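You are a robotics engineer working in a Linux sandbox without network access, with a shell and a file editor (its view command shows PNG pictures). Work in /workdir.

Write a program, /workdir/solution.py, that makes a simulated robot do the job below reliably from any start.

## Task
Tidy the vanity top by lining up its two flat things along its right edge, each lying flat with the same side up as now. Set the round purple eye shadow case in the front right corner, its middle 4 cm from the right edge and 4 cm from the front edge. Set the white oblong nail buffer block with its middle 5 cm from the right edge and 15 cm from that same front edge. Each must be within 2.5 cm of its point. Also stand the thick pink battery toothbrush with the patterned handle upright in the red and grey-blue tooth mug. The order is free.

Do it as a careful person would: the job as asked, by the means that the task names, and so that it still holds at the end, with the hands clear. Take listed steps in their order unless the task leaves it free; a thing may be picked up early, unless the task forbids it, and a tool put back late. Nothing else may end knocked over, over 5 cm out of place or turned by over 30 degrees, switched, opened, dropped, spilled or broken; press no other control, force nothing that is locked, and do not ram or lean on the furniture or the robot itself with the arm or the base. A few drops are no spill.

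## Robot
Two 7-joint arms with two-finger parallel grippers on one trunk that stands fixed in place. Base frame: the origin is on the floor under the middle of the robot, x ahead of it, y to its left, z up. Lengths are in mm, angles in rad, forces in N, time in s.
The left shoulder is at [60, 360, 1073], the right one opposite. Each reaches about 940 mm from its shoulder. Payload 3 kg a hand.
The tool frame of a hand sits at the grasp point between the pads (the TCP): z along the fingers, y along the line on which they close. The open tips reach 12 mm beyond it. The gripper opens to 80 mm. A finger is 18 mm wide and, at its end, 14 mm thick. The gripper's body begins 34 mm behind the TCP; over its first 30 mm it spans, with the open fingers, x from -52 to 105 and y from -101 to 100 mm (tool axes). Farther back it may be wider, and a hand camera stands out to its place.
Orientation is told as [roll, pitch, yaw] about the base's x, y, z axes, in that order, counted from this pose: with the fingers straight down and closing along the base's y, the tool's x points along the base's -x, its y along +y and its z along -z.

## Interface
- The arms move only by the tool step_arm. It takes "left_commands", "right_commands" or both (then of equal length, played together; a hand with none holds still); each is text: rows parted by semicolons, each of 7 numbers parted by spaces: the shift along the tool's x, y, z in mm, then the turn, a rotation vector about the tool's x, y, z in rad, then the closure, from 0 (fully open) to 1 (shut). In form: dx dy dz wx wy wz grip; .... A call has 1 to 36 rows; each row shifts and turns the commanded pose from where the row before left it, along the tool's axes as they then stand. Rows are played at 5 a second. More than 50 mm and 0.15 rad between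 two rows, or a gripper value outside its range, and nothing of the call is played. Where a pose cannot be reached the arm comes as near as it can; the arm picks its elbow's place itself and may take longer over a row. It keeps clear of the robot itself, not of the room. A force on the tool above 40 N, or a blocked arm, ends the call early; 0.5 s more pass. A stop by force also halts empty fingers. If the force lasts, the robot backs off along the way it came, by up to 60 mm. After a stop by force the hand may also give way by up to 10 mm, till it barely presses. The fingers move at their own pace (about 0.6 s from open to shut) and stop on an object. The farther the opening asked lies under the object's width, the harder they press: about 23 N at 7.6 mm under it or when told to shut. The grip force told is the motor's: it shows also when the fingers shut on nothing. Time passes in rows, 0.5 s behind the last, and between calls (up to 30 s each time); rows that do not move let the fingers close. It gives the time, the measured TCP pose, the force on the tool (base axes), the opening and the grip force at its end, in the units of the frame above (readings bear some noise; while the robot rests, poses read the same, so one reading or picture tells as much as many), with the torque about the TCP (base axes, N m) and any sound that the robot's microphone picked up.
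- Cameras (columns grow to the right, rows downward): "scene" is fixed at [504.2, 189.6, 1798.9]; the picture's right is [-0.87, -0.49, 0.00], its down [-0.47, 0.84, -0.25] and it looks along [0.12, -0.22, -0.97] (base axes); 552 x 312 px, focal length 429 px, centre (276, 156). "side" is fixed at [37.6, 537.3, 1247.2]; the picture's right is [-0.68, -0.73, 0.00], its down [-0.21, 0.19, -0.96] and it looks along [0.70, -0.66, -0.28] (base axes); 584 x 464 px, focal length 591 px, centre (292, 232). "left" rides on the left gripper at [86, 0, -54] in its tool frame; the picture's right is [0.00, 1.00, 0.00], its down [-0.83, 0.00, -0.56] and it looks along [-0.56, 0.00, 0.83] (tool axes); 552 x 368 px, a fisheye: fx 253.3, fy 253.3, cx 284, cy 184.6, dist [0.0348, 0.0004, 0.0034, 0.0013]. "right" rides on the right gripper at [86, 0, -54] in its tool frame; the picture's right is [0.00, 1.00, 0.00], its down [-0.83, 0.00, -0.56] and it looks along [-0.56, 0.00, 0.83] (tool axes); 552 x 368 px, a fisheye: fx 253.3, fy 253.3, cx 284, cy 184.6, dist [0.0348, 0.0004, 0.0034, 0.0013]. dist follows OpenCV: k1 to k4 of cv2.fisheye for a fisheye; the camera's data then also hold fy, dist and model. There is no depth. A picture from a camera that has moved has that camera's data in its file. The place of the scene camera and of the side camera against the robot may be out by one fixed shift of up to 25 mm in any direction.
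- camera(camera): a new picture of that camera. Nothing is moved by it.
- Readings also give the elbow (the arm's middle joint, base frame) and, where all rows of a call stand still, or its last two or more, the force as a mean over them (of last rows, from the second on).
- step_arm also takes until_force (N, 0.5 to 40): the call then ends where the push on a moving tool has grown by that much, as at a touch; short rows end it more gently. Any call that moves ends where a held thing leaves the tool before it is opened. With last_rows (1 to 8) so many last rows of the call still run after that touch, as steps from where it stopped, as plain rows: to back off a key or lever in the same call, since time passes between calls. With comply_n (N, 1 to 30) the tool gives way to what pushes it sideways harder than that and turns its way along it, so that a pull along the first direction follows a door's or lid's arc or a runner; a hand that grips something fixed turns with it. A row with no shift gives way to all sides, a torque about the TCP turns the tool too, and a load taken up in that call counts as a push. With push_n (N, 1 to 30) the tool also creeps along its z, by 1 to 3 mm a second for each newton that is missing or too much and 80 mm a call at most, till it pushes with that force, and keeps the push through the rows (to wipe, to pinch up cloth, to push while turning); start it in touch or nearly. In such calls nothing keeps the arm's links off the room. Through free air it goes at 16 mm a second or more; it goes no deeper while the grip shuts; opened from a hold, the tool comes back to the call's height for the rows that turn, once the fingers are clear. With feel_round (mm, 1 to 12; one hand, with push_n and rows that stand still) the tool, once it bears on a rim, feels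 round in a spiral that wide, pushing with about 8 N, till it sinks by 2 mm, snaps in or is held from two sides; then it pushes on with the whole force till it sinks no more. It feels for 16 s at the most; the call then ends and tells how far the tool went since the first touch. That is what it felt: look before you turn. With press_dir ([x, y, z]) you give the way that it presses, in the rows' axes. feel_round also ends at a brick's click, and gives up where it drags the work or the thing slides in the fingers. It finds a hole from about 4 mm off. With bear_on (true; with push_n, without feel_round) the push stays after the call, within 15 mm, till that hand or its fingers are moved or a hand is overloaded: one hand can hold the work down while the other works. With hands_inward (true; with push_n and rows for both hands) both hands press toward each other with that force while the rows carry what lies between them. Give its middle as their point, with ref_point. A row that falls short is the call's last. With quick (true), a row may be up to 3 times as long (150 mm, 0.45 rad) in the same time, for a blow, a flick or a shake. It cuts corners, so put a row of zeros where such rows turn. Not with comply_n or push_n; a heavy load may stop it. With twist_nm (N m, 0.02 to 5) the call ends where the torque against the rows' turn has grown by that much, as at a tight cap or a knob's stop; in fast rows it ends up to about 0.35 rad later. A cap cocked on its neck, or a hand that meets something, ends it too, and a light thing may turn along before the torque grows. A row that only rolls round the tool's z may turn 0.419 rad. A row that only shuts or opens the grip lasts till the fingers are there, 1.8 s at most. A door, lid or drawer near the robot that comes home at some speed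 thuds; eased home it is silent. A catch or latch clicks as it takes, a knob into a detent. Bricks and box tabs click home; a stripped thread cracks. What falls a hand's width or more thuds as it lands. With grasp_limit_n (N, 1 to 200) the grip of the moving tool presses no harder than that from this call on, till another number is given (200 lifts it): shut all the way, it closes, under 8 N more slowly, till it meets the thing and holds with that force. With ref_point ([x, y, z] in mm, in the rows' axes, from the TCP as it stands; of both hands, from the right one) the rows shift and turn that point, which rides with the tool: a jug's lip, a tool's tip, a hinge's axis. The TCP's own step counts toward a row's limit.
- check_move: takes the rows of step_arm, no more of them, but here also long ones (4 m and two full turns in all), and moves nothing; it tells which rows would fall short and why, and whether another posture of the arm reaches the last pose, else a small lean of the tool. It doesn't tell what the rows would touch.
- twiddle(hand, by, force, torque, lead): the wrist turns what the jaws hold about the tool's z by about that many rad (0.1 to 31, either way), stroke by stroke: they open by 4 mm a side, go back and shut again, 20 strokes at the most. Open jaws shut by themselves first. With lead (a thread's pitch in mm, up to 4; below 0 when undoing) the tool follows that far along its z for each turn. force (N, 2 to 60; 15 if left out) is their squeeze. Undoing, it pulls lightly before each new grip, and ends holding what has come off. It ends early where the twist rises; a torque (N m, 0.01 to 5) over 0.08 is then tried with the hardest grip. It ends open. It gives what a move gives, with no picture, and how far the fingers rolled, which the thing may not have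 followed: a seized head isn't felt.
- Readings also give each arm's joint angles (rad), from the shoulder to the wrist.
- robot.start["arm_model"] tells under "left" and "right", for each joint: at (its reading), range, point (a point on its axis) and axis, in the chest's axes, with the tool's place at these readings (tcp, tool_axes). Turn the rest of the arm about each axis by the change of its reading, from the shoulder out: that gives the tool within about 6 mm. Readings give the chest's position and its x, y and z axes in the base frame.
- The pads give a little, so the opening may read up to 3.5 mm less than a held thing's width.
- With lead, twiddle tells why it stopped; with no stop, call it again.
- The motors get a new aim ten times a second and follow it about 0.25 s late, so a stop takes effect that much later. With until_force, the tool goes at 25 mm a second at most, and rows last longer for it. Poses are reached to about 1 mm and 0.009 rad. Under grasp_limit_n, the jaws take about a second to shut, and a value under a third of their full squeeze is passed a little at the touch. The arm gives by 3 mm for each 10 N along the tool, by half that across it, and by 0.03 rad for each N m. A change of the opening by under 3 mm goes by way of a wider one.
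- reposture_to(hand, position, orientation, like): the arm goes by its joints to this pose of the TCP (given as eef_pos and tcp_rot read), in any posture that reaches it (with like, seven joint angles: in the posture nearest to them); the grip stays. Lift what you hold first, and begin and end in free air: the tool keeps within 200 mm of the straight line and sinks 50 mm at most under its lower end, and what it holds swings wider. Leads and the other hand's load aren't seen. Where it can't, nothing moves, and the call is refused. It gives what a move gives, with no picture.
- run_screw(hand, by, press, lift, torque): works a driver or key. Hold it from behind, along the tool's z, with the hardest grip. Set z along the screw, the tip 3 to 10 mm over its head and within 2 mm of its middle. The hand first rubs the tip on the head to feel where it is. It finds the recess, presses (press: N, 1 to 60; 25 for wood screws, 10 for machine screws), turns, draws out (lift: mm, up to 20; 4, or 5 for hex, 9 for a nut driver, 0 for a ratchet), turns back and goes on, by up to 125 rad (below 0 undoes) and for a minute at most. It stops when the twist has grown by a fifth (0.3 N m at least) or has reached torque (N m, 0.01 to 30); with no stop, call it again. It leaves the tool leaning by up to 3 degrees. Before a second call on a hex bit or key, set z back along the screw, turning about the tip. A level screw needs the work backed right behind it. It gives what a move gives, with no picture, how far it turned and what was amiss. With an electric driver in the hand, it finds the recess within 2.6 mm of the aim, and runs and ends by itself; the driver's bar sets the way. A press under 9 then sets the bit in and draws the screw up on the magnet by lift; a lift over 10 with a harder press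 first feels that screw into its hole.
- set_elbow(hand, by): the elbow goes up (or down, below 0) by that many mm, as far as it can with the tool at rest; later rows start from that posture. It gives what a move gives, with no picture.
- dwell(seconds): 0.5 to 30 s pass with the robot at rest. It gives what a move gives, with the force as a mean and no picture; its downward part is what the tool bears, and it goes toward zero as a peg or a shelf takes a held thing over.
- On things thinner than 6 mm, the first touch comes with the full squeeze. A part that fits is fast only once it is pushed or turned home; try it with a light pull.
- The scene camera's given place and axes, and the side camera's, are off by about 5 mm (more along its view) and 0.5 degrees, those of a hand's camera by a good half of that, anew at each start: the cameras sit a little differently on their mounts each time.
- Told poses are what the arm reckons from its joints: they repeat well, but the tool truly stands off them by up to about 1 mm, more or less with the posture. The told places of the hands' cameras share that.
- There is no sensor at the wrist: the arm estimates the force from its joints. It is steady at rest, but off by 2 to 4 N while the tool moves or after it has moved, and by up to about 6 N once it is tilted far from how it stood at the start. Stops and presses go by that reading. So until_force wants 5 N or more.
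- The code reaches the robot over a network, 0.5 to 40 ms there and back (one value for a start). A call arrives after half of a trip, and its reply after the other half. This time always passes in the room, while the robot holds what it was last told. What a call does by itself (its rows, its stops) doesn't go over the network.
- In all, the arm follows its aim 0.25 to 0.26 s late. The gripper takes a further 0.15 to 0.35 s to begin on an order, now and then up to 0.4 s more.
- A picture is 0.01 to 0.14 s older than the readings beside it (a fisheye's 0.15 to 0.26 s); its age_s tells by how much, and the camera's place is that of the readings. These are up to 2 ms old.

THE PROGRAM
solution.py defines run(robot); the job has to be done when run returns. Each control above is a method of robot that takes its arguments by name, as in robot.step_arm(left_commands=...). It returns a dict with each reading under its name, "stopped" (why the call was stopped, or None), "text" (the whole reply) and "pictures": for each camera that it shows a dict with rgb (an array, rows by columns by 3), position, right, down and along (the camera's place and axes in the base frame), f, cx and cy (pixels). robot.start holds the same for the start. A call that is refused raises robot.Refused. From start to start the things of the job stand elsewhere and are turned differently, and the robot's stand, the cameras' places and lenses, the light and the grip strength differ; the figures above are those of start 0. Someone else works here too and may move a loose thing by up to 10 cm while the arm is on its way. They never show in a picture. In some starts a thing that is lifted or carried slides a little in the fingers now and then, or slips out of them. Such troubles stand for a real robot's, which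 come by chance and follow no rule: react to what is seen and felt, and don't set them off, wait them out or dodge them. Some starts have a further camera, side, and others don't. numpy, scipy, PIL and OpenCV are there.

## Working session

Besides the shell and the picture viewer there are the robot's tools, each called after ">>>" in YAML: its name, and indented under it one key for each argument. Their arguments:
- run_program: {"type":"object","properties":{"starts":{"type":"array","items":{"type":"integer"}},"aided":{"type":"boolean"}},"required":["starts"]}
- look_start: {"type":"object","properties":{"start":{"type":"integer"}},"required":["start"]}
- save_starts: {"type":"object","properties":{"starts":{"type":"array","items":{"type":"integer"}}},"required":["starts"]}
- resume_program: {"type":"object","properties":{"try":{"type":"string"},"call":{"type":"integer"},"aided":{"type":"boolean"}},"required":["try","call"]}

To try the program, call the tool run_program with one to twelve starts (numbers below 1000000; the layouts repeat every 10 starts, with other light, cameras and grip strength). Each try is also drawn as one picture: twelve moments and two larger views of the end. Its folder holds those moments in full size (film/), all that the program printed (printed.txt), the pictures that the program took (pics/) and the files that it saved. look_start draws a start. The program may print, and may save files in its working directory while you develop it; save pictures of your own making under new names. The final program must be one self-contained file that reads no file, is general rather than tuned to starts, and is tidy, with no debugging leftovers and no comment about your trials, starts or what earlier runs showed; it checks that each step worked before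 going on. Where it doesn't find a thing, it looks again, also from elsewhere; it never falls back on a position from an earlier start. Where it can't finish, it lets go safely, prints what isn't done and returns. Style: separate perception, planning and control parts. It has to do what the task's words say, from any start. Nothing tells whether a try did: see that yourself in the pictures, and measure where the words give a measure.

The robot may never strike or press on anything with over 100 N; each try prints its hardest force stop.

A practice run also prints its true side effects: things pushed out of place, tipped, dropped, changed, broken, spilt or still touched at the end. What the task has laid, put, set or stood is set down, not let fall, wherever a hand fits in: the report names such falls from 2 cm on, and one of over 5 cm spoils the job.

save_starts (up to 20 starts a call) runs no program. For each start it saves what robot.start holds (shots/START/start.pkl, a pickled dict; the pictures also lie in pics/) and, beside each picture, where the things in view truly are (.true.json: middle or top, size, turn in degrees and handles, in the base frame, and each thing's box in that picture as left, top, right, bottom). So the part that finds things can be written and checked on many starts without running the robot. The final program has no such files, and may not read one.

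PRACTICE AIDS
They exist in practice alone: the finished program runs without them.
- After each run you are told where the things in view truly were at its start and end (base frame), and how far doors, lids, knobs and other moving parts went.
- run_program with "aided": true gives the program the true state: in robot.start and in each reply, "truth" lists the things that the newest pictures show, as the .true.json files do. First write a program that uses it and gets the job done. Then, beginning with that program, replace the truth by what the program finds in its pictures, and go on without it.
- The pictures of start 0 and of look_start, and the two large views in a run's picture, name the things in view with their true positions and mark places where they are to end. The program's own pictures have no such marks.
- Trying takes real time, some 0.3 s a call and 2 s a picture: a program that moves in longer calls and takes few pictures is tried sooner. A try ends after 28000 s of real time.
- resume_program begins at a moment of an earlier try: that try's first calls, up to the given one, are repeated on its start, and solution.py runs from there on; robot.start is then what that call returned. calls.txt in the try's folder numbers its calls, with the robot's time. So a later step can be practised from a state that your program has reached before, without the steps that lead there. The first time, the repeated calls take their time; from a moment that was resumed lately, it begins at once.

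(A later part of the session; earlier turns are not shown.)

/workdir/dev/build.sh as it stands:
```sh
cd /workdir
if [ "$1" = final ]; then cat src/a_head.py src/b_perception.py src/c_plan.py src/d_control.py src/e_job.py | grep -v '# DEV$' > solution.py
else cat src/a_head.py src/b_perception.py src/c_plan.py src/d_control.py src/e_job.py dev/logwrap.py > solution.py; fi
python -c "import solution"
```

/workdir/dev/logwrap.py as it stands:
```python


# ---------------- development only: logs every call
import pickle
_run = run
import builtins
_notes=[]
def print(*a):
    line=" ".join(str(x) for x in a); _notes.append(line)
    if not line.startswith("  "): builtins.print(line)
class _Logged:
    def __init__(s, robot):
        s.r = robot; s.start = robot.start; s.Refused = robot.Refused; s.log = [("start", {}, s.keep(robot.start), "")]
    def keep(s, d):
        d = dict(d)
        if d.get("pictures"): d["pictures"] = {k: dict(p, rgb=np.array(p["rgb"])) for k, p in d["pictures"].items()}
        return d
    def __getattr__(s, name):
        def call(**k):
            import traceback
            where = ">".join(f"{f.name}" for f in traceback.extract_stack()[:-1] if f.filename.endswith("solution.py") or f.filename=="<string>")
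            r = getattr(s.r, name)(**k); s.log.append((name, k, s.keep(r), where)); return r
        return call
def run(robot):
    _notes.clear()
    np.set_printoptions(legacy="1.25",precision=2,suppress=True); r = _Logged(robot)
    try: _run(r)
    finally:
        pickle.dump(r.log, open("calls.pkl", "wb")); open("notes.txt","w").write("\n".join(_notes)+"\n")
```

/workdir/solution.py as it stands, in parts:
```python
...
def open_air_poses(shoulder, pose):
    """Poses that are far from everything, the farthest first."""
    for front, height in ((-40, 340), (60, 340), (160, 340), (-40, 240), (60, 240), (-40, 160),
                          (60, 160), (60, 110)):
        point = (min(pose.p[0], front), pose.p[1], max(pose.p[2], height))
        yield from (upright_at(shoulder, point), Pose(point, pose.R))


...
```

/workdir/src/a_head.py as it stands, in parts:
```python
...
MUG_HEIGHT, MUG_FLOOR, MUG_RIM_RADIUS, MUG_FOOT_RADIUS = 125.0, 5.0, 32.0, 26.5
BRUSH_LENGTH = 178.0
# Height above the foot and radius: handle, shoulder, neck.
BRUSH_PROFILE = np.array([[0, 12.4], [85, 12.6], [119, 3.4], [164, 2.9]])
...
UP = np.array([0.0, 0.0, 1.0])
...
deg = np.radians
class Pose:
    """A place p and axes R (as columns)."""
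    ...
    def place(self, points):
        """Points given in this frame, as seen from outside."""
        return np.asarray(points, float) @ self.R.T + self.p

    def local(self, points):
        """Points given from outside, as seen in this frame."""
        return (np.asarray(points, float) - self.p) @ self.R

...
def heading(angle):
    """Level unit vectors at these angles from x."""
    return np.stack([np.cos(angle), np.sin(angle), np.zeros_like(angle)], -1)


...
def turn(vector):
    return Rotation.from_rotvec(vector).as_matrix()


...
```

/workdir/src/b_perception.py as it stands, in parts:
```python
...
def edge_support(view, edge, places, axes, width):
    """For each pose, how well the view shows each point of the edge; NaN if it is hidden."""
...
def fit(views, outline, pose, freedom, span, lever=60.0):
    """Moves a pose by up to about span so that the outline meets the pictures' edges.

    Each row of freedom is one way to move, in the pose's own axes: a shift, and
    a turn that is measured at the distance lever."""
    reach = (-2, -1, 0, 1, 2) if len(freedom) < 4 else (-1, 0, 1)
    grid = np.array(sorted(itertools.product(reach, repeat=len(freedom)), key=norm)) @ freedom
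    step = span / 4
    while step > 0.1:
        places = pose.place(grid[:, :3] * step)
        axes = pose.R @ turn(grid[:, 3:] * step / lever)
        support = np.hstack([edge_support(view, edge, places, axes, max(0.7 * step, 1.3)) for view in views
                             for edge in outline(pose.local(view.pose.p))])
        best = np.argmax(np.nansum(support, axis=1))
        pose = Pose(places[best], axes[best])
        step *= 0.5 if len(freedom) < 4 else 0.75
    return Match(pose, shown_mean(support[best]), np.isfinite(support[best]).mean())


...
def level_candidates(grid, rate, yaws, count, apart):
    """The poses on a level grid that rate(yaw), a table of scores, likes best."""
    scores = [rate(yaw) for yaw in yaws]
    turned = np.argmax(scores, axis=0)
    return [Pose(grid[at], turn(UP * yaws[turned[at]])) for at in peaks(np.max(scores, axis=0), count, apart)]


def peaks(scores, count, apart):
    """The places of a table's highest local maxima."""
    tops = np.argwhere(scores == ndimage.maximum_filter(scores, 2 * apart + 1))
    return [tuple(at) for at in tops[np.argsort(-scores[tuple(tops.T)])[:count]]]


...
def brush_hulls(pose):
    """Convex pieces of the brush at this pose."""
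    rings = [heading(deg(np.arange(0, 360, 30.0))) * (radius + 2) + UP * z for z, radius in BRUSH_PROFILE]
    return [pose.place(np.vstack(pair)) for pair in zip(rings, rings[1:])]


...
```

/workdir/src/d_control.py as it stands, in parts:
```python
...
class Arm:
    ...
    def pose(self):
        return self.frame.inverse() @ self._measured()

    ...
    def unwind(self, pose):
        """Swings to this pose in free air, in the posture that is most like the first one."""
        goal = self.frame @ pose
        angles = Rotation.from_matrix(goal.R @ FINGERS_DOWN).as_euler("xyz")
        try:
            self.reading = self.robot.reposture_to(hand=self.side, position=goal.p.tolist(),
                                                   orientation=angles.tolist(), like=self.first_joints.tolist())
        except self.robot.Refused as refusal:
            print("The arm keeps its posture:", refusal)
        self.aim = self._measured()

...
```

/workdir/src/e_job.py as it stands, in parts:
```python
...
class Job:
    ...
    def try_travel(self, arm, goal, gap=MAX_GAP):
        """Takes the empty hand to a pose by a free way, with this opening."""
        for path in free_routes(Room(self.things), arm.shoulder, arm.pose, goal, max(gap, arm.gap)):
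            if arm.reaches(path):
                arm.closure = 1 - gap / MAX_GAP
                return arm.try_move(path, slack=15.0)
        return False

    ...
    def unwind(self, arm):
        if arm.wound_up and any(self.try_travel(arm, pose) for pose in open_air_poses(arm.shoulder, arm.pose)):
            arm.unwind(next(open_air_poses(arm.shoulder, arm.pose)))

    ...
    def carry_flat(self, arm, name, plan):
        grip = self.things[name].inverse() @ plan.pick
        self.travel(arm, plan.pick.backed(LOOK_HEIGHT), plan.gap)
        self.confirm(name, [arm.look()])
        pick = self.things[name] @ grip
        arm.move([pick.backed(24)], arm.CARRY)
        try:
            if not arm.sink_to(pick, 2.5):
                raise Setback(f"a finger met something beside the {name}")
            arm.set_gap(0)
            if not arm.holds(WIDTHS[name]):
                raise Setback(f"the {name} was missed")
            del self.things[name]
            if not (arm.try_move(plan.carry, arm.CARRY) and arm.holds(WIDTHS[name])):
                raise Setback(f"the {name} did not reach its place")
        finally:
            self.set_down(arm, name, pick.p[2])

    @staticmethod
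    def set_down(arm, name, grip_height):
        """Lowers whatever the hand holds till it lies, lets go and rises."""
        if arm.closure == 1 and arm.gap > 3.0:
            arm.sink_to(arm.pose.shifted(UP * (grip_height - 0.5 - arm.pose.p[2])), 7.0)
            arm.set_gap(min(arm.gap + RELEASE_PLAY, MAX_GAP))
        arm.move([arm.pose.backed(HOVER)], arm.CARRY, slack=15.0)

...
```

```bash
cd /workdir; for n in 381 464 599 1059 1140; do sed -n "${n}p" solution.py; done; python3 - <<'E'
def sub(p,a,b):
    s=open(p).read();assert a in s,(p,a);open(p,'w').write(s.replace(a,b))
sub('src/a_head.py','BRUSH_LENGTH = 178.0\n','')
sub('src/e_job.py','self.set_down(arm, name, pick.p[2])','self.set_down(arm, pick.p[2])')
sub('src/e_job.py','def set_down(arm, name, grip_height)','def set_down(arm, grip_height)')
sub('src/b_perception.py','''        support = np.hstack([edge_support(view, edge, places, axes, max(0.7 * step, 1.3)) for view in views
                             for edge in outline(pose.local(view.pose.p))])''','''        support = np.hstack([edge_support(view, edge, places, axes, max(0.7 * step, 1.3))
                             for view in views for edge in outline(pose.local(view.pose.p))])''')
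sub('src/b_perception.py','''    return [Pose(grid[at], turn(UP * yaws[turned[at]])) for at in peaks(np.max(scores, axis=0), count, apart)]''','''    return [Pose(grid[at], turn(UP * yaws[turned[at]]))
            for at in peaks(np.max(scores, axis=0), count, apart)]''')
sub('src/b_perception.py','''    rings = [heading(deg(np.arange(0, 360, 30.0))) * (radius + 2) + UP * z for z, radius in BRUSH_PROFILE]''','''    spokes = heading(deg(np.arange(0, 360, 30.0)))
    rings = [spokes * (radius + 2) + UP * z for z, radius in BRUSH_PROFILE]''')
sub('src/d_control.py','''            self.reading = self.robot.reposture_to(hand=self.side, position=goal.p.tolist(),
                                                   orientation=angles.tolist(), like=self.first_joints.tolist())''','''            self.reading = self.robot.reposture_to(
                hand=self.side, position=goal.p.tolist(), orientation=angles.tolist(),
                like=self.first_joints.tolist())''')
sub('src/e_job.py','''        if arm.wound_up and any(self.try_travel(arm, pose) for pose in open_air_poses(arm.shoulder, arm.pose)):
            arm.unwind(next(open_air_poses(arm.shoulder, arm.pose)))''','''        """Takes a wound-up arm as far into the open as it gets, and there back to an easy posture."""
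        refuges = open_air_poses(arm.shoulder, arm.pose)
        if arm.wound_up and any(self.try_travel(arm, pose) for pose in refuges):
            arm.unwind(next(open_air_poses(arm.shoulder, arm.pose)))''')
E
bash dev/build.sh final; sed -n 1,32p solution.py; grep -n "^# ===" -A1 solution.py | grep -v "===" | grep -v "^--"; sed -n 1085,1135p solution.py
```

```text
        support = np.hstack([edge_support(view, edge, places, axes, max(0.7 * step, 1.3)) for view in views
    return [Pose(grid[at], turn(UP * yaws[turned[at]])) for at in peaks(np.max(scores, axis=0), count, apart)]
    rings = [heading(deg(np.arange(0, 360, 30.0))) * (radius + 2) + UP * z for z, radius in BRUSH_PROFILE]
                                                   orientation=angles.tolist(), like=self.first_joints.tolist())
        if arm.wound_up and any(self.try_travel(arm, pose) for pose in open_air_poses(arm.shoulder, arm.pose)):
"""Tidy the vanity: line up the eye shadow case and the nail buffer along the
right edge, and stand the pink battery toothbrush in the tooth mug.

The file has four parts: geometry, perception, planning and control; the job
at the end puts them together.  Lengths are in mm, angles in rad.  Once the
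vanity is found, all places are in its frame: the origin is the front right
corner of the top, x points to the mirror, y to the left and z up.
"""
import copy
import itertools
from collections import namedtuple

import cv2
import numpy as np
from scipy import ndimage
from scipy.interpolate import PchipInterpolator
from scipy.spatial.transform import Rotation

# =============================================================================
# The job, and the shapes of the things in it
# =============================================================================

GOALS = {"buffer": np.array([150.0, 50.0, 0.0]), "case": np.array([40.0, 40.0, 0.0])}
SPARE_PLACES = np.array([[110.0, 150.0, 0.0], [50.0, 170.0, 0.0], [170.0, 170.0, 0.0]])

TOP_HEIGHT = 830.0
MIRROR_X = 354.0
FREE_DEPTH = 285.0       # behind this, the things that stand leave no room for the buffer
# y and x along the front edge, up to the middle of the basin.
FRONT_EDGE = [(0, 3), (150, 3), (178, 2), (202, -3.5), (250, -26.5), (300, -59.5), (350, -94),
              (400, -120), (507, -134)]
BASIN_MIDDLE, BASIN_RADII = np.array([143.0, 507.0]), np.array([228.0, 274.0])
20-# The job, and the shapes of the things in it
22-
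62-# Geometry
64-
169-# Perception
171-
618-# Planning
620-
967-# Control
969-
1097-# The job
1099-

    def holds(self, width):
        """Whether the shut fingers stand as far apart as a thing of this width asks."""
        return self.closure == 1 and abs(self.gap - width) < 4.5

    def look(self):
        """A view from this hand's camera."""
        picture = self.robot.camera(camera=self.side)["pictures"][self.side]
        return self.camera.view(picture, self.pose, self.gap)


# =============================================================================
# The job
# =============================================================================

ROUNDS = 12
TOLERANCE = 12.0
# Places from which the top is looked at: TCP, yaw and tilt in degrees.  The flat things
# are seen from the front, clear of the hand's shadow.  Each second set is for a second look.
FRONT_LOOKOUTS = (
    (((-60, 130, 200), 0, 0), ((40, 40, 170), 10, 0), ((-40, 260, 200), -25, 0)),
    (((-20, 10, 200), 25, 0), ((-20, 170, 160), 0, 0), ((40, 130, 280), 0, 0)),
)
BACK_LOOKOUTS = (
    (((130, 170, 230), 10, 25), ((170, 330, 210), -30, 22)),
    (((100, 250, 240), -5, 20), ((210, 400, 230), -55, 20)),
)


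def lookout(point, yaw, tilt):
    return Pose(point, hand_axes(deg(yaw), deg(tilt)))


class Job:
    def __init__(self, robot):
        self.robot = robot
        self.arms = [Arm(robot, side) for side in ("left", "right")]
        self.things = {}          # poses of what lies or stands on the top, as last seen
        self.doubted = {}         # poses at which a close look did not show a thing
        self.back_views = []      # the last views of the mug and the brushes
        self.held = None          # the brush while a hand holds it

    # ---- moving about

    def try_travel(self, arm, goal, gap=MAX_GAP):
        """Takes the empty hand to a pose by a free way, with this opening."""
        for path in free_routes(Room(self.things), arm.shoulder, arm.pose, goal, max(gap, arm.gap)):
            if arm.reaches(path):
                arm.closure = 1 - gap / MAX_GAP
                return arm.try_move(path, slack=15.0)
        return False
```

```bash
cd /workdir; python3 - <<'E'
def sub(p,a,b):
    s=open(p).read();assert a in s,(p,a);open(p,'w').write(s.replace(a,b))
sub('src/e_job.py','''class Job:
    def __init__''','''class Job:
    """Looks, plans and moves, one thing at a time, till everything is seen in its place."""

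    def __init__''')
sub('src/e_job.py','TOLERANCE = 12.0\n','TOLERANCE = 12.0         # a thing that is farther from its point is moved again\n')
sub('src/a_head.py','# The job, and the shapes of the things in it','# The goals, and the shapes of the vanity, the things and the hand')
E
bash dev/build.sh final; cp solution.py dev/final_a.py; md5sum solution.py
```

```text
9c436dcc161604f86d5aeacce1af23f9  solution.py
```

>>> run_program:
  starts: [100,101,102,103,104,105,106,107,108,109]

```text
start 100: the program ran to its end; ended at 168 s after 115 calls; force stops 0; side effects: none; picture: runs/023_start100/film.png
truly, at the start (base frame, mm): nail buffer middle [577.0, 76.0, 838.0], turned -90.0 degrees; vanity right top top [650.0, 0.0, 830.0], turned -90.0 degrees; eye shadow case middle [638.0, 37.0, 835.0], turned -12.0 degrees; battery toothbrush middle [856.0, 157.0, 919.0], turned -90.0 degrees; tooth mug middle [839.0, 78.0, 893.0], turned -90.0 degrees; lotion bottle pump middle [717.0, -326.0, 993.0], slid to -0.0 (shut 0.0, open 13.0); lotion bottle pump middle [816.0, -318.0, 1033.0], slid to -0.0 (shut 0.0, open 13.0); mouth rinse bottle flip lid middle [804.0, -41.0, 1000.0], turned to -0.0 degrees (shut 0.0, open 150.0); toothbrush middle [760.0, -42.0, 938.0], turned -141.0 degrees; toothbrush middle [773.0, -53.0, 938.0], turned -122.0 degrees; toothbrush middle [752.0, -25.0, 938.0], turned -165.0 degrees; deodorant can cap middle [674.0, -448.0, 961.0], turned -80.0 degrees; toothbrush middle [751.0, -8.0, 938.0], turned 175.0 degrees; toothbrush middle [756.0, 9.0, 938.0], turned 153.0 degrees; deodorant can cap middle [668.0, -362.0, 856.0], turned -90.0 degrees; mouth rinse bottle middle [804.0, -41.0, 917.0], turned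 -90.0 degrees
truly, at the end (base frame, mm): nail buffer middle [673.0, -60.0, 838.0], turned 0.0 degrees; vanity right top top [650.0, 0.0, 830.0], turned -90.0 degrees; eye shadow case middle [560.0, -70.0, 835.0], turned -9.0 degrees; battery toothbrush middle [837.0, 76.0, 923.0], turned -111.0 degrees; tooth mug middle [839.0, 78.0, 893.0], turned -90.0 degrees; washbasin tap lever middle [827.0, 398.0, 937.0], turned to -0.0 degrees (shut 0.0, open 28.0); hand lotion bottle pump middle [845.0, 651.0, 1029.0], slid to -0.0 (shut 0.0, open 13.0); deodorant can cap middle [674.0, -448.0, 961.0], turned -80.0 degrees; lotion bottle pump middle [717.0, -326.0, 993.0], slid to -0.0 (shut 0.0, open 13.0)
truly, parts that move: lotion bottle pump slides from 0 (shut) to 13 (open) mm: -0 at the start, -0 to -0 on the way, -0 at the end; mouth rinse bottle flip lid turns from 0 (shut) to 150 (open) degrees: -0 at the start, -0 to -0 on the way, -0 at the end; eye shadow case lid turns from 0 (shut) to 125 (open) degrees: -0 at the start, -0 to -0 on the way, -0 at the end; washbasin tap lever turns from 0 (shut) to 28 (open) degrees: -0 at the start, -0 to -0 on the way, -0 at the end; hand lotion bottle pump slides from 0 (shut) to 13 (open) mm: -0 at the start, -0 to -0 on the way, -0 at the end
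Done.

start 101: the program ran to its end; ended at 178 s after 117 calls; force stops 0; side effects: none; picture: runs/023_start101/film.png
truly, at the start (base frame, mm): nail buffer middle [555.0, -122.0, 838.0], turned -90.0 degrees; vanity right top top [600.0, -50.0, 830.0], turned -90.0 degrees; eye shadow case middle [612.0, 34.0, 835.0], turned -83.0 degrees; battery toothbrush middle [806.0, 107.0, 919.0], turned -90.0 degrees; tooth mug middle [789.0, 28.0, 893.0], turned -90.0 degrees; washbasin tap lever middle [777.0, 348.0, 937.0], turned to -0.0 degrees (shut 0.0, open 28.0); lotion bottle pump middle [667.0, -376.0, 993.0], slid to -0.0 (shut 0.0, open 13.0); lotion bottle pump middle [766.0, -368.0, 1033.0], slid to -0.0 (shut 0.0, open 13.0); hair claw jaw middle [778.0, 417.0, 856.0], turned to -0.0 degrees (shut 0.0, open 50.0); toothbrush middle [706.0, -41.0, 938.0], turned 153.0 degrees; eye shadow case lid middle [612.0, 34.0, 843.0], turned to -0.0 degrees (shut 0.0, open 125.0); hair claw middle [796.0, 419.0, 858.0], turned -82.0 degrees; deodorant can cap middle [624.0, -498.0, 961.0], turned -80.0 degrees; battery toothbrush middle [808.0, 77.0, 919.0], turned -90.0 degrees; toothbrush middle [772.0, -22.0, 938.0], turned 60.0 degrees; toothbrush middle [701.0, -58.0, 938.0], turned 175.0 degrees
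truly, at the end (base frame, mm): nail buffer middle [622.0, -107.0, 838.0], turned 0.0 degrees; vanity right top top [600.0, -50.0, 830.0], turned -90.0 degrees; eye shadow case middle [512.0, -121.0, 835.0], turned -83.0 degrees; battery toothbrush middle [781.0, 27.0, 923.0], turned -115.0 degrees; tooth mug middle [789.0, 28.0, 893.0], turned -90.0 degrees; lotion bottle pump middle [667.0, -376.0, 993.0], slid to -0.0 (shut 0.0, open 13.0); deodorant can cap middle [624.0, -498.0, 961.0], turned -80.0 degrees; washbasin tap lever middle [777.0, 348.0, 937.0], turned to -0.0 degrees (shut 0.0, open 28.0)
truly, parts that move: washbasin tap lever turns from 0 (shut) to 28 (open) degrees: -0 at the start, -0 to -0 on the way, -0 at the end; lotion bottle pump slides from 0 (shut) to 13 (open) mm: -0 at the start, -0 to -0 on the way, -0 at the end; hair claw jaw turns from 0 (shut) to 50 (open) degrees: -0 at the start, -0 to -0 on the way, -0 at the end; eye shadow case lid turns from 0 (shut) to 125 (open) degrees: -0 at the start, -0 to -0 on the way, -0 at the end; mouth rinse bottle flip lid turns from 0 (shut) to 150 (open) degrees: -0 at the start, -0 to -0 on the way, -0 at the end
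Done.

start 102: the program ran to its end; ended at 176 s after 117 calls; force stops 0; side effects: none; picture: runs/023_start102/film.png
truly, at the start (base frame, mm): nail buffer middle [537.0, 71.0, 838.0], turned -90.0 degrees; vanity right top top [600.0, 0.0, 830.0], turned -90.0 degrees; eye shadow case middle [619.0, 79.0, 835.0], turned -70.0 degrees; battery toothbrush middle [806.0, 157.0, 919.0], turned -90.0 degrees; tooth mug middle [789.0, 78.0, 893.0], turned -90.0 degrees; lotion bottle pump middle [667.0, -326.0, 993.0], slid to -0.0 (shut 0.0, open 13.0); mouth rinse bottle flip lid middle [754.0, -41.0, 1000.0], turned to -0.0 degrees (shut 0.0, open 150.0); toothbrush middle [702.0, -24.0, 938.0], turned -165.0 degrees; toothbrush middle [710.0, -41.0, 938.0], turned -141.0 degrees; toothbrush middle [701.0, -7.0, 938.0], turned 175.0 degrees; toothbrush middle [723.0, -53.0, 938.0], turned -122.0 degrees; toothbrush middle [706.0, 9.0, 938.0], turned 153.0 degrees; lotion bottle pump middle [766.0, -318.0, 1033.0], slid to -0.0 (shut 0.0, open 13.0); mouth rinse bottle middle [754.0, -41.0, 917.0], turned -90.0 degrees; toothbrush middle [788.0, -38.0, 938.0], turned -33.0 degrees; toothpaste tube middle [736.0, 17.0, 920.0], turned -15.0 degrees
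truly, at the end (base frame, mm): nail buffer middle [623.0, -58.0, 838.0], turned 1.0 degrees; vanity right top top [600.0, 0.0, 830.0], turned -90.0 degrees; eye shadow case middle [512.0, -70.0, 835.0], turned -70.0 degrees; battery toothbrush middle [788.0, 86.0, 924.0], turned -116.0 degrees; tooth mug middle [791.0, 76.0, 893.0], turned -90.0 degrees; lotion bottle pump middle [667.0, -326.0, 993.0], slid to -0.0 (shut 0.0, open 13.0); deodorant can cap middle [624.0, -448.0, 961.0], turned -80.0 degrees; washbasin tap lever middle [777.0, 398.0, 937.0], turned to -0.0 degrees (shut 0.0, open 28.0)
truly, parts that move: lotion bottle pump slides from 0 (shut) to 13 (open) mm: -0 at the start, -0 to -0 on the way, -0 at the end; mouth rinse bottle flip lid turns from 0 (shut) to 150 (open) degrees: -0 at the start, -0 to -0 on the way, -0 at the end; eye shadow case lid turns from 0 (shut) to 125 (open) degrees: -0 at the start, -0 to -0 on the way, -0 at the end; washbasin tap lever turns from 0 (shut) to 28 (open) degrees: -0 at the start, -0 to -0 on the way, -0 at the end
Done.

start 103: the program ran to its end; ended at 170 s after 114 calls; force stops 0; side effects: none; picture: runs/023_start103/film.png
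truly, at the start (base frame, mm): nail buffer middle [519.0, -43.0, 838.0], turned -90.0 degrees; vanity right top top [600.0, -50.0, 830.0], turned -90.0 degrees; eye shadow case middle [640.0, 10.0, 835.0], turned -90.0 degrees; battery toothbrush middle [806.0, 107.0, 919.0], turned -90.0 degrees; tooth mug middle [789.0, 28.0, 893.0], turned -90.0 degrees; lotion bottle pump middle [667.0, -376.0, 993.0], slid to -0.0 (shut 0.0, open 13.0); mouth rinse bottle flip lid middle [754.0, -91.0, 1000.0], turned to -0.0 degrees (shut 0.0, open 150.0); lotion bottle pump middle [766.0, -368.0, 1033.0], slid to -0.0 (shut 0.0, open 13.0); toothbrush middle [710.0, -91.0, 938.0], turned -141.0 degrees; toothbrush middle [702.0, -74.0, 938.0], turned -165.0 degrees; toothbrush middle [723.0, -103.0, 938.0], turned -122.0 degrees; washbasin tap lever middle [777.0, 348.0, 937.0], turned to -0.0 degrees (shut 0.0, open 28.0); toothbrush middle [701.0, -58.0, 938.0], turned 175.0 degrees; toothbrush middle [706.0, -41.0, 938.0], turned 153.0 degrees; toothbrush middle [788.0, -88.0, 938.0], turned -33.0 degrees; mouth rinse bottle middle [754.0, -91.0, 917.0], turned -90.0 degrees
truly, at the end (base frame, mm): nail buffer middle [622.0, -108.0, 838.0], turned 0.0 degrees; vanity right top top [600.0, -50.0, 830.0], turned -90.0 degrees; eye shadow case middle [512.0, -120.0, 835.0], turned -90.0 degrees; battery toothbrush middle [791.0, 21.0, 923.0], turned -111.0 degrees; tooth mug middle [789.0, 28.0, 893.0], turned -90.0 degrees; washbasin tap lever middle [777.0, 348.0, 937.0], turned to -0.0 degrees (shut 0.0, open 28.0); lotion bottle pump middle [667.0, -376.0, 993.0], slid to -0.0 (shut 0.0, open 13.0); deodorant can cap middle [624.0, -498.0, 961.0], turned -80.0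 degrees; hand lotion bottle pump middle [795.0, 601.0, 1029.0], slid to -0.0 (shut 0.0, open 13.0)
truly, parts that move: lotion bottle pump slides from 0 (shut) to 13 (open) mm: -0 at the start, -0 to -0 on the way, -0 at the end; mouth rinse bottle flip lid turns from 0 (shut) to 150 (open) degrees: -0 at the start, -0 to -0 on the way, -0 at the end; washbasin tap lever turns from 0 (shut) to 28 (open) degrees: -0 at the start, -0 to -0 on the way, -0 at the end; eye shadow case lid turns from 0 (shut) to 125 (open) degrees: -0 at the start, -0 to -0 on the way, -0 at the end; hand lotion bottle pump slides from 0 (shut) to 13 (open) mm: -0 at the start, -0 to -0 on the way, -0 at the end
Done.

start 104: the program ran to its end; ended at 198 s after 138 calls; force stops 0; side effects: none; picture: runs/023_start104/film.png
truly, at the start (base frame, mm): nail buffer middle [592.0, -40.0, 838.0], turned -90.0 degrees; vanity right top top [650.0, -100.0, 830.0], turned -90.0 degrees; eye shadow case middle [679.0, -65.0, 835.0], turned -17.0 degrees; battery toothbrush middle [856.0, 57.0, 919.0], turned -90.0 degrees; tooth mug middle [839.0, -22.0, 893.0], turned -90.0 degrees; lotion bottle pump middle [717.0, -426.0, 993.0], slid to -0.0 (shut 0.0, open 13.0); lotion bottle pump middle [816.0, -418.0, 1033.0], slid to -0.0 (shut 0.0, open 13.0); mouth rinse bottle flip lid middle [804.0, -141.0, 1000.0], turned to -0.0 degrees (shut 0.0, open 150.0); toothbrush middle [756.0, -91.0, 938.0], turned 153.0 degrees; toothbrush middle [760.0, -141.0, 938.0], turned -141.0 degrees; toothbrush middle [752.0, -124.0, 938.0], turned -165.0 degrees; toothbrush middle [773.0, -153.0, 938.0], turned -122.0 degrees; toothbrush middle [751.0, -107.0, 938.0],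 turned 175.0 degrees; washbasin tap lever middle [827.0, 298.0, 937.0], turned to -0.0 degrees (shut 0.0, open 28.0); toothbrush middle [822.0, -72.0, 938.0], turned 60.0 degrees; deodorant can cap middle [674.0, -548.0, 961.0], turned -80.0 degrees
truly, at the end (base frame, mm): nail buffer middle [674.0, -162.0, 838.0], turned 1.0 degrees; vanity right top top [650.0, -100.0, 830.0], turned -90.0 degrees; eye shadow case middle [562.0, -171.0, 835.0], turned -18.0 degrees; battery toothbrush middle [843.0, -29.0, 923.0], turned -118.0 degrees; tooth mug middle [839.0, -22.0, 893.0], turned -90.0 degrees; washbasin tap lever middle [827.0, 298.0, 937.0], turned to -0.0 degrees (shut 0.0, open 28.0); deodorant can cap middle [674.0, -548.0, 961.0], turned -80.0 degrees; lotion bottle pump middle [717.0, -426.0, 993.0], slid to -0.0 (shut 0.0, open 13.0)
truly, parts that move: lotion bottle pump slides from 0 (shut) to 13 (open) mm: -0 at the start, -0 to -0 on the way, -0 at the end; mouth rinse bottle flip lid turns from 0 (shut) to 150 (open) degrees: -0 at the start, -0 to -0 on the way, -0 at the end; washbasin tap lever turns from 0 (shut) to 28 (open) degrees: -0 at the start, -0 to -0 on the way, -0 at the end; eye shadow case lid turns from 0 (shut) to 125 (open) degrees: -0 at the start, -0 to -0 on the way, -0 at the end; hand lotion bottle pump slides from 0 (shut) to 13 (open) mm: -0 at the start, -0 to -0 on the way, -0 at the end
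Looking again: the buffer was missed
Done.

start 105: the program ran to its end; ended at 185 s after 120 calls; force stops 0; side effects: none; picture: runs/023_start105/film.png
truly, at the start (base frame, mm): nail buffer middle [402.0, 59.0, 838.0], turned -90.0 degrees; vanity right top top [500.0, -50.0, 830.0], turned -90.0 degrees; eye shadow case middle [506.0, 41.0, 835.0], turned 95.0 degrees; battery toothbrush middle [706.0, 107.0, 919.0], turned -90.0 degrees; tooth mug middle [689.0, 28.0, 893.0], turned -90.0 degrees; lotion bottle pump middle [666.0, -368.0, 1033.0], slid to -0.0 (shut 0.0, open 13.0); washbasin tap lever middle [677.0, 348.0, 937.0], turned to -0.0 degrees (shut 0.0, open 28.0); lotion bottle pump middle [567.0, -376.0, 993.0], slid to -0.0 (shut 0.0, open 13.0); mouth rinse bottle flip lid middle [654.0, -91.0, 1000.0], turned to -0.0 degrees (shut 0.0, open 150.0); hand lotion bottle pump middle [695.0, 602.0, 1029.0], slid to -0.0 (shut 0.0, open 13.0); toothbrush middle [623.0, -103.0, 938.0], turned -122.0 degrees; hair claw jaw middle [678.0, 417.0, 856.0], turned to -0.0 degrees (shut 0.0, open 50.0); toothbrush middle [610.0, -91.0, 938.0], turned -141.0 degrees; hair claw middle [696.0, 419.0, 858.0], turned -82.0 degrees; toothbrush middle [602.0, -74.0, 938.0], turned -165.0 degrees; deodorant can cap middle [524.0, -498.0, 961.0], turned -80.0 degrees
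truly, at the end (base frame, mm): nail buffer middle [521.0, -110.0, 838.0], turned 180.0 degrees; vanity right top top [500.0, -50.0, 830.0], turned -90.0 degrees; eye shadow case middle [410.0, -120.0, 835.0], turned 65.0 degrees; battery toothbrush middle [685.0, 27.0, 923.0], turned -113.0 degrees; tooth mug middle [689.0, 28.0, 893.0], turned -90.0 degrees; lotion bottle pump middle [567.0, -376.0, 993.0], slid to -0.0 (shut 0.0, open 13.0); deodorant can cap middle [524.0, -498.0, 961.0], turned -80.0 degrees; lotion bottle pump middle [666.0, -368.0, 1033.0], slid to -0.0 (shut 0.0, open 13.0); sun spray bottle cap middle [518.0, -588.0, 946.0], turned -90.0 degrees; deodorant can cap middle [518.0, -412.0, 856.0], turned -90.0 degrees; hairspray can cap middle [622.0, -500.0, 951.0], turned -90.0 degrees; lotion bottle middle [574.0, -378.0, 866.0], turned -105.0 degrees; deodorant can middle [524.0, -498.0, 863.0], turned -80.0 degrees; dry shampoo can cap middle [678.0, -555.0, 991.0], turned -90.0 degrees; mousse can cap middle [684.0, -488.0, 931.0], turned -90.0 degrees; deodorant can middle [518.0, -412.0, 811.0], turned -90.0 degrees
truly, parts that move: lotion bottle pump slides from 0 (shut) to 13 (open) mm: -0 at the start, -0 to -0 on the way, -0 at the end; washbasin tap lever turns from 0 (shut) to 28 (open) degrees: -0 at the start, -0 to -0 on the way, -0 at the end; mouth rinse bottle flip lid turns from 0 (shut) to 150 (open) degrees: -0 at the start, -0 to -0 on the way, -0 at the end; hand lotion bottle pump slides from 0 (shut) to 13 (open) mm: -0 at the start, -0 to -0 on the way, -0 at the end; hair claw jaw turns from 0 (shut) to 50 (open) degrees: -0 at the start, -0 to -0 on the way, -0 at the end; eye shadow case lid turns from 0 (shut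) to 125 (open) degrees: -0 at the start, -0 to 0.1 on the way, 0.1 at the end
Done.

start 106: the program ran to its end; ended at 181 s after 117 calls; force stops 0; side effects: none; picture: runs/023_start106/film.png
truly, at the start (base frame, mm): nail buffer middle [460.0, -6.0, 838.0], turned -90.0 degrees; vanity right top top [550.0, 0.0, 830.0], turned -90.0 degrees; eye shadow case middle [549.0, 95.0, 835.0], turned -109.0 degrees; battery toothbrush middle [756.0, 157.0, 919.0], turned -90.0 degrees; tooth mug middle [739.0, 78.0, 893.0], turned -90.0 degrees; lotion bottle pump middle [617.0, -326.0, 993.0], slid to -0.0 (shut 0.0, open 13.0); lotion bottle pump middle [716.0, -318.0, 1033.0], slid to -0.0 (shut 0.0, open 13.0); deodorant can cap middle [574.0, -448.0, 961.0], turned -80.0 degrees; mouth rinse bottle flip lid middle [704.0, -41.0, 1000.0], turned to -0.0 degrees (shut 0.0, open 150.0); hairspray can cap middle [672.0, -450.0, 951.0], turned -90.0 degrees; toothbrush middle [673.0, -53.0, 938.0], turned -122.0 degrees; toothbrush middle [660.0, -41.0, 938.0], turned -141.0 degrees; toothbrush middle [652.0, -24.0, 938.0], turned -165.0 degrees; deodorant can cap middle [568.0, -362.0, 856.0], turned -90.0 degrees; lotion bottle middle [624.0, -328.0, 866.0], turned -105.0 degrees; toothbrush middle [651.0, -8.0, 938.0], turned 175.0 degrees
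truly, at the end (base frame, mm): nail buffer middle [572.0, -62.0, 838.0], turned -180.0 degrees; vanity right top top [550.0, 0.0, 830.0], turned -90.0 degrees; eye shadow case middle [461.0, -69.0, 835.0], turned -139.0 degrees; battery toothbrush middle [741.0, 73.0, 923.0], turned -113.0 degrees; tooth mug middle [739.0, 78.0, 893.0], turned -90.0 degrees; lotion bottle pump middle [617.0, -326.0, 993.0], slid to -0.0 (shut 0.0, open 13.0); deodorant can cap middle [574.0, -448.0, 961.0], turned -80.0 degrees; lotion bottle pump middle [716.0, -318.0, 1033.0], slid to -0.0 (shut 0.0, open 13.0); sun spray bottle cap middle [568.0, -538.0, 946.0], turned -90.0 degrees; deodorant can cap middle [568.0, -362.0, 856.0], turned -90.0 degrees; hairspray can cap middle [672.0, -450.0, 951.0], turned -90.0 degrees; lotion bottle middle [624.0, -328.0, 866.0], turned -105.0 degrees; deodorant can middle [574.0, -448.0, 863.0], turned -80.0 degrees; dry shampoo can cap middle [728.0, -505.0, 991.0], turned -90.0 degrees; deodorant can middle [568.0, -362.0, 811.0], turned -90.0 degrees; mousse can cap middle [734.0, -438.0, 931.0], turned -90.0 degrees
truly, parts that move: lotion bottle pump slides from 0 (shut) to 13 (open) mm: -0 at the start, -0 to -0 on the way, -0 at the end; mouth rinse bottle flip lid turns from 0 (shut) to 150 (open) degrees: -0 at the start, -0 to -0 on the way, -0 at the end; eye shadow case lid turns from 0 (shut) to 125 (open) degrees: -0 at the start, -0 to -0 on the way, 0 at the end; washbasin tap lever turns from 0 (shut) to 28 (open) degrees: -0 at the start, -0 to -0 on the way, -0 at the end
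Done.

start 107: the program ran to its end; ended at 213 s after 143 calls; force stops 0; side effects: none; picture: runs/023_start107/film.png
truly, at the start (base frame, mm): nail buffer middle [378.0, 488.0, 838.0], turned -45.0 degrees; vanity right top top [460.0, 530.0, 830.0], turned -45.0 degrees; eye shadow case middle [439.0, 650.0, 835.0], turned 130.0 degrees; battery toothbrush middle [494.0, 787.0, 919.0], turned -45.0 degrees; tooth mug middle [538.0, 719.0, 893.0], turned -45.0 degrees; toothbrush middle [536.0, 596.0, 938.0], turned -140.0 degrees; toothbrush middle [549.0, 585.0, 938.0], turned -120.0 degrees; toothbrush middle [528.0, 612.0, 938.0], turned -162.0 degrees; toothbrush middle [567.0, 579.0, 938.0], turned -96.0 degrees; mouth rinse bottle flip lid middle [598.0, 610.0, 1000.0], turned to -0.0 degrees (shut 0.0, open 150.0); toothbrush middle [584.0, 580.0, 938.0], turned -77.0 degrees; toothpaste tube middle [544.0, 639.0, 920.0], turned 30.0 degrees; toothbrush middle [561.0, 671.0, 938.0], turned 105.0 degrees; eye shadow case lid middle [439.0, 650.0, 843.0], turned to -0.0 degrees (shut 0.0, open 125.0); mouth rinse bottle middle [598.0, 610.0, 917.0], turned -45.0 degrees; toothpaste tube middle [592.0, 653.0, 938.0], turned -40.0 degrees
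truly, at the end (base frame, mm): nail buffer middle [517.0, 502.0, 838.0], turned 45.0 degrees; vanity right top top [460.0, 530.0, 830.0], turned -45.0 degrees; eye shadow case middle [445.0, 420.0, 835.0], turned 130.0 degrees; battery toothbrush middle [546.0, 720.0, 923.0], turned -73.0 degrees; tooth mug middle [538.0, 719.0, 893.0], turned -45.0 degrees; washbasin tap lever middle [303.0, 937.0, 937.0], turned to -0.0 degrees (shut 0.0, open 28.0); hand lotion bottle pump middle [137.0, 1129.0, 1029.0], slid to -0.0 (shut 0.0, open 13.0)
truly, parts that move: mouth rinse bottle flip lid turns from 0 (shut) to 150 (open) degrees: -0 at the start, -0 to -0 on the way, -0 at the end; eye shadow case lid turns from 0 (shut) to 125 (open) degrees: -0 at the start, -0 to -0 on the way, -0 at the end; washbasin tap lever turns from 0 (shut) to 28 (open) degrees: -0 at the start, -0 to -0 on the way, -0 at the end; lotion bottle pump slides from 0 (shut) to 13 (open) mm: -0 at the start, -0 to -0 on the way, -0 at the end; hand lotion bottle pump slides from 0 (shut) to 13 (open) mm: -0 at the start, -0 to -0 on the way, -0 at the end
Looking again: the buffer was missed
Done.

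start 108: the program ran to its end; ended at 165 s after 114 calls; force stops 0; side effects: none; picture: runs/023_start108/film.png
truly, at the start (base frame, mm): nail buffer middle [638.0, -80.0, 838.0], turned -90.0 degrees; vanity right top top [700.0, -50.0, 830.0], turned -90.0 degrees; eye shadow case middle [740.0, 10.0, 835.0], turned -90.0 degrees; battery toothbrush middle [906.0, 107.0, 919.0], turned -90.0 degrees; tooth mug middle [889.0, 28.0, 893.0], turned -90.0 degrees; lotion bottle pump middle [767.0, -376.0, 993.0], slid to -0.0 (shut 0.0, open 13.0); deodorant can cap middle [724.0, -498.0, 961.0], turned -80.0 degrees; toothbrush middle [806.0, -41.0, 938.0], turned 153.0 degrees; lotion bottle pump middle [866.0, -368.0, 1033.0], slid to -0.0 (shut 0.0, open 13.0); deodorant can cap middle [718.0, -412.0, 856.0], turned -90.0 degrees; washbasin tap lever middle [877.0, 348.0, 937.0], turned to -0.0 degrees (shut 0.0, open 28.0); eye shadow case lid middle [740.0, 10.0, 843.0], turned to -0.0 degrees (shut 0.0, open 125.0); toothbrush middle [801.0, -57.0, 938.0], turned 175.0 degrees; toothbrush middle [802.0, -74.0, 938.0], turned -165.0 degrees; toothbrush middle [810.0, -91.0, 938.0], turned -141.0 degrees
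truly, at the end (base frame, mm): nail buffer middle [722.0, -107.0, 838.0], turned 0.0 degrees; vanity right top top [700.0, -50.0, 830.0], turned -90.0 degrees; eye shadow case middle [613.0, -119.0, 835.0], turned -90.0 degrees; battery toothbrush middle [892.0, 25.0, 923.0], turned -122.0 degrees; tooth mug middle [889.0, 28.0, 893.0], turned -90.0 degrees; washbasin tap lever middle [877.0, 348.0, 937.0], turned to -0.0 degrees (shut 0.0, open 28.0); hand lotion bottle pump middle [895.0, 602.0, 1029.0], slid to -0.0 (shut 0.0, open 13.0)
truly, parts that move: lotion bottle pump slides from 0 (shut) to 13 (open) mm: -0 at the start, -0 to -0 on the way, -0 at the end; washbasin tap lever turns from 0 (shut) to 28 (open) degrees: -0 at the start, -0 to -0 on the way, -0 at the end; eye shadow case lid turns from 0 (shut) to 125 (open) degrees: -0 at the start, -0 to -0 on the way, -0 at the end; mouth rinse bottle flip lid turns from 0 (shut) to 150 (open) degrees: -0 at the start, -0 to -0 on the way, -0 at the end; hand lotion bottle pump slides from 0 (shut) to 13 (open) mm: -0 at the start, -0 to -0 on the way, -0 at the end
Done.

start 109: the program ran to its end; ended at 197 s after 137 calls; force stops 0; side effects: none; picture: runs/023_start109/film.png
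truly, at the start (base frame, mm): nail buffer middle [497.0, -64.0, 838.0], turned -90.0 degrees; vanity right top top [600.0, -50.0, 830.0], turned -90.0 degrees; eye shadow case middle [574.0, 1.0, 835.0], turned -118.0 degrees; battery toothbrush middle [806.0, 107.0, 919.0], turned -90.0 degrees; tooth mug middle [789.0, 28.0, 893.0], turned -90.0 degrees; washbasin tap lever middle [777.0, 348.0, 937.0], turned to -0.0 degrees (shut 0.0, open 28.0); lotion bottle pump middle [667.0, -376.0, 993.0], slid to -0.0 (shut 0.0, open 13.0); mouth rinse bottle flip lid middle [754.0, -91.0, 1000.0], turned to -0.0 degrees (shut 0.0, open 150.0); toothbrush middle [710.0, -91.0, 938.0], turned -141.0 degrees; toothbrush middle [702.0, -74.0, 938.0], turned -165.0 degrees; hair claw jaw middle [778.0, 417.0, 856.0], turned to -0.0 degrees (shut 0.0, open 50.0); toothbrush middle [723.0, -103.0, 938.0], turned -122.0 degrees; toothbrush middle [701.0, -58.0, 938.0], turned 175.0 degrees; hair claw middle [796.0, 419.0, 858.0], turned -82.0 degrees; lotion bottle pump middle [766.0, -368.0, 1033.0], slid to -0.0 (shut 0.0, open 13.0); battery toothbrush middle [808.0, 77.0, 919.0], turned -90.0 degrees
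truly, at the end (base frame, mm): nail buffer middle [623.0, -109.0, 838.0], turned 1.0 degrees; vanity right top top [600.0, -50.0, 830.0], turned -90.0 degrees; eye shadow case middle [512.0, -119.0, 835.0], turned -118.0 degrees; battery toothbrush middle [789.0, 20.0, 923.0], turned -110.0 degrees; tooth mug middle [789.0, 28.0, 893.0], turned -90.0 degrees; washbasin tap lever middle [777.0, 348.0, 937.0], turned to -0.0 degrees (shut 0.0, open 28.0); lotion bottle pump middle [667.0, -376.0, 993.0], slid to -0.0 (shut 0.0, open 13.0); deodorant can cap middle [624.0, -498.0, 961.0], turned -80.0 degrees; hand lotion bottle pump middle [795.0, 601.0, 1029.0], slid to -0.0 (shut 0.0, open 13.0)
truly, parts that move: washbasin tap lever turns from 0 (shut) to 28 (open) degrees: -0 at the start, -0 to -0 on the way, -0 at the end; lotion bottle pump slides from 0 (shut) to 13 (open) mm: -0 at the start, -0 to -0 on the way, -0 at the end; mouth rinse bottle flip lid turns from 0 (shut) to 150 (open) degrees: -0 at the start, -0 to -0 on the way, -0 at the end; hair claw jaw turns from 0 (shut) to 50 (open) degrees: -0 at the start, -0 to -0 on the way, -0 at the end; eye shadow case lid turns from 0 (shut) to 125 (open) degrees: -0 at the start, -0 to -0 on the way, 0 at the end; hand lotion bottle pump slides from 0 (shut) to 13 (open) mm: -0 at the start, -0 to -0 on the way, -0 at the end
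Looking again: a finger met something beside the buffer
Done.
```

```bash
cd /workdir; for s in 104 107 109 102; do ls runs/023_start$s/pics | grep png | tr '\n' ' ' | cut -c1-700; echo; done; head -40 runs/023_start104/calls.txt | cut -c1-140
```

```text
000_left.png 000_right.png 000_scene.png 000_side.png 002_left.png 004_right.png 005_scene.png 011_left.png 014_left.png 017_left.png 021_left.png 024_left.png 029_left.png 038_left.png 042_left.png 045_left.png 049_left.png 052_left.png 057_left.png 070_left.png 073_left.png 077_left.png 081_left.png 084_left.png 089_left.png 103_left.png 106_left.png 109_left.png 113_left.png 116_left.png 121_left.png 123_left.png 128_left.png 132_left.png 135_left.png 139_left.png 148_left.png 151_left.png 154_left.png 158_left.png 161_left.png 

000_left.png 000_right.png 000_scene.png 000_side.png 002_left.png 004_right.png 005_scene.png 011_left.png 014_left.png 017_left.png 021_left.png 024_left.png 029_left.png 038_left.png 042_left.png 045_left.png 049_left.png 052_left.png 057_left.png 073_left.png 077_left.png 080_left.png 084_left.png 087_left.png 092_left.png 105_left.png 108_left.png 111_left.png 115_left.png 118_left.png 123_left.png 125_left.png 130_left.png 133_left.png 137_left.png 141_left.png 152_left.png 155_left.png 159_left.png 162_left.png 166_left.png 

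000_left.png 000_right.png 000_scene.png 000_side.png 002_left.png 004_right.png 005_scene.png 011_left.png 014_left.png 017_left.png 021_left.png 024_left.png 029_left.png 038_left.png 041_left.png 044_left.png 048_left.png 051_left.png 056_left.png 069_left.png 072_left.png 076_left.png 080_left.png 083_left.png 088_left.png 101_left.png 104_left.png 107_left.png 111_left.png 114_left.png 119_left.png 121_left.png 126_left.png 130_left.png 133_left.png 137_left.png 146_left.png 149_left.png 152_left.png 156_left.png 159_left.png 

000_left.png 000_right.png 000_scene.png 000_side.png 002_left.png 004_right.png 005_scene.png 011_left.png 014_left.png 017_left.png 021_left.png 024_left.png 029_left.png 042_left.png 045_left.png 049_left.png 053_left.png 056_left.png 061_left.png 074_left.png 077_left.png 081_left.png 085_left.png 088_left.png 093_left.png 095_left.png 100_left.png 104_left.png 107_left.png 111_left.png 120_left.png 123_left.png 126_left.png 130_left.png 133_left.png 

1 2.7 s step_arm
2 2.7 s camera
3 4.9 s step_arm
4 4.9 s camera
5 5.0 s camera
6 6.1 s check_move
7 7.8 s step_arm
8 7.8 s check_move
9 10.3 s step_arm
10 10.3 s camera
11 10.4 s check_move
12 12.1 s step_arm
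13 12.1 s camera
14 12.2 s check_move
15 14.3 s step_arm
16 14.3 s camera
17 19.5 s check_move
18 21.8 s step_arm
19 21.8 s camera
20 21.9 s check_move
21 24.1 s step_arm
22 24.1 s camera
23 25.8 s check_move
24 25.9 s check_move
25 28.6 s step_arm
26 28.6 s camera
27 31.0 s step_arm
28 33.1 s step_arm
29 34.8 s step_arm
30 36.7 s step_arm
31 36.7 s check_move
32 40.4 s step_arm
33 40.5 s camera
34 40.5 s check_move
35 42.2 s step_arm
36 42.2 s camera
37 42.2 s check_move
38 44.4 s step_arm
39 44.4 s camera
40 51.4 s check_move
```

```bash
cd /workdir; python3 - <<'E'
from PIL import Image, ImageDraw
rows=[('104',['011','038','070']),('107',['011','038','073']),('109',['011','038','069']),('102',['111','130','133'])]
W,H=414,276
im=Image.new('RGB',(3*W,4*H))
for r,(s,ps) in enumerate(rows):
    for c,p in enumerate(ps):
        a=Image.open(f'runs/023_start{s}/pics/{p}_left.png').convert('RGB').resize((W,H),Image.LANCZOS)
        ImageDraw.Draw(a).text((60,6),f'{s} {p}',fill=(255,0,0));im.paste(a,(c*W,r*H))
im.save('/tmp/m.png')
E
```

```text
(no output)
```

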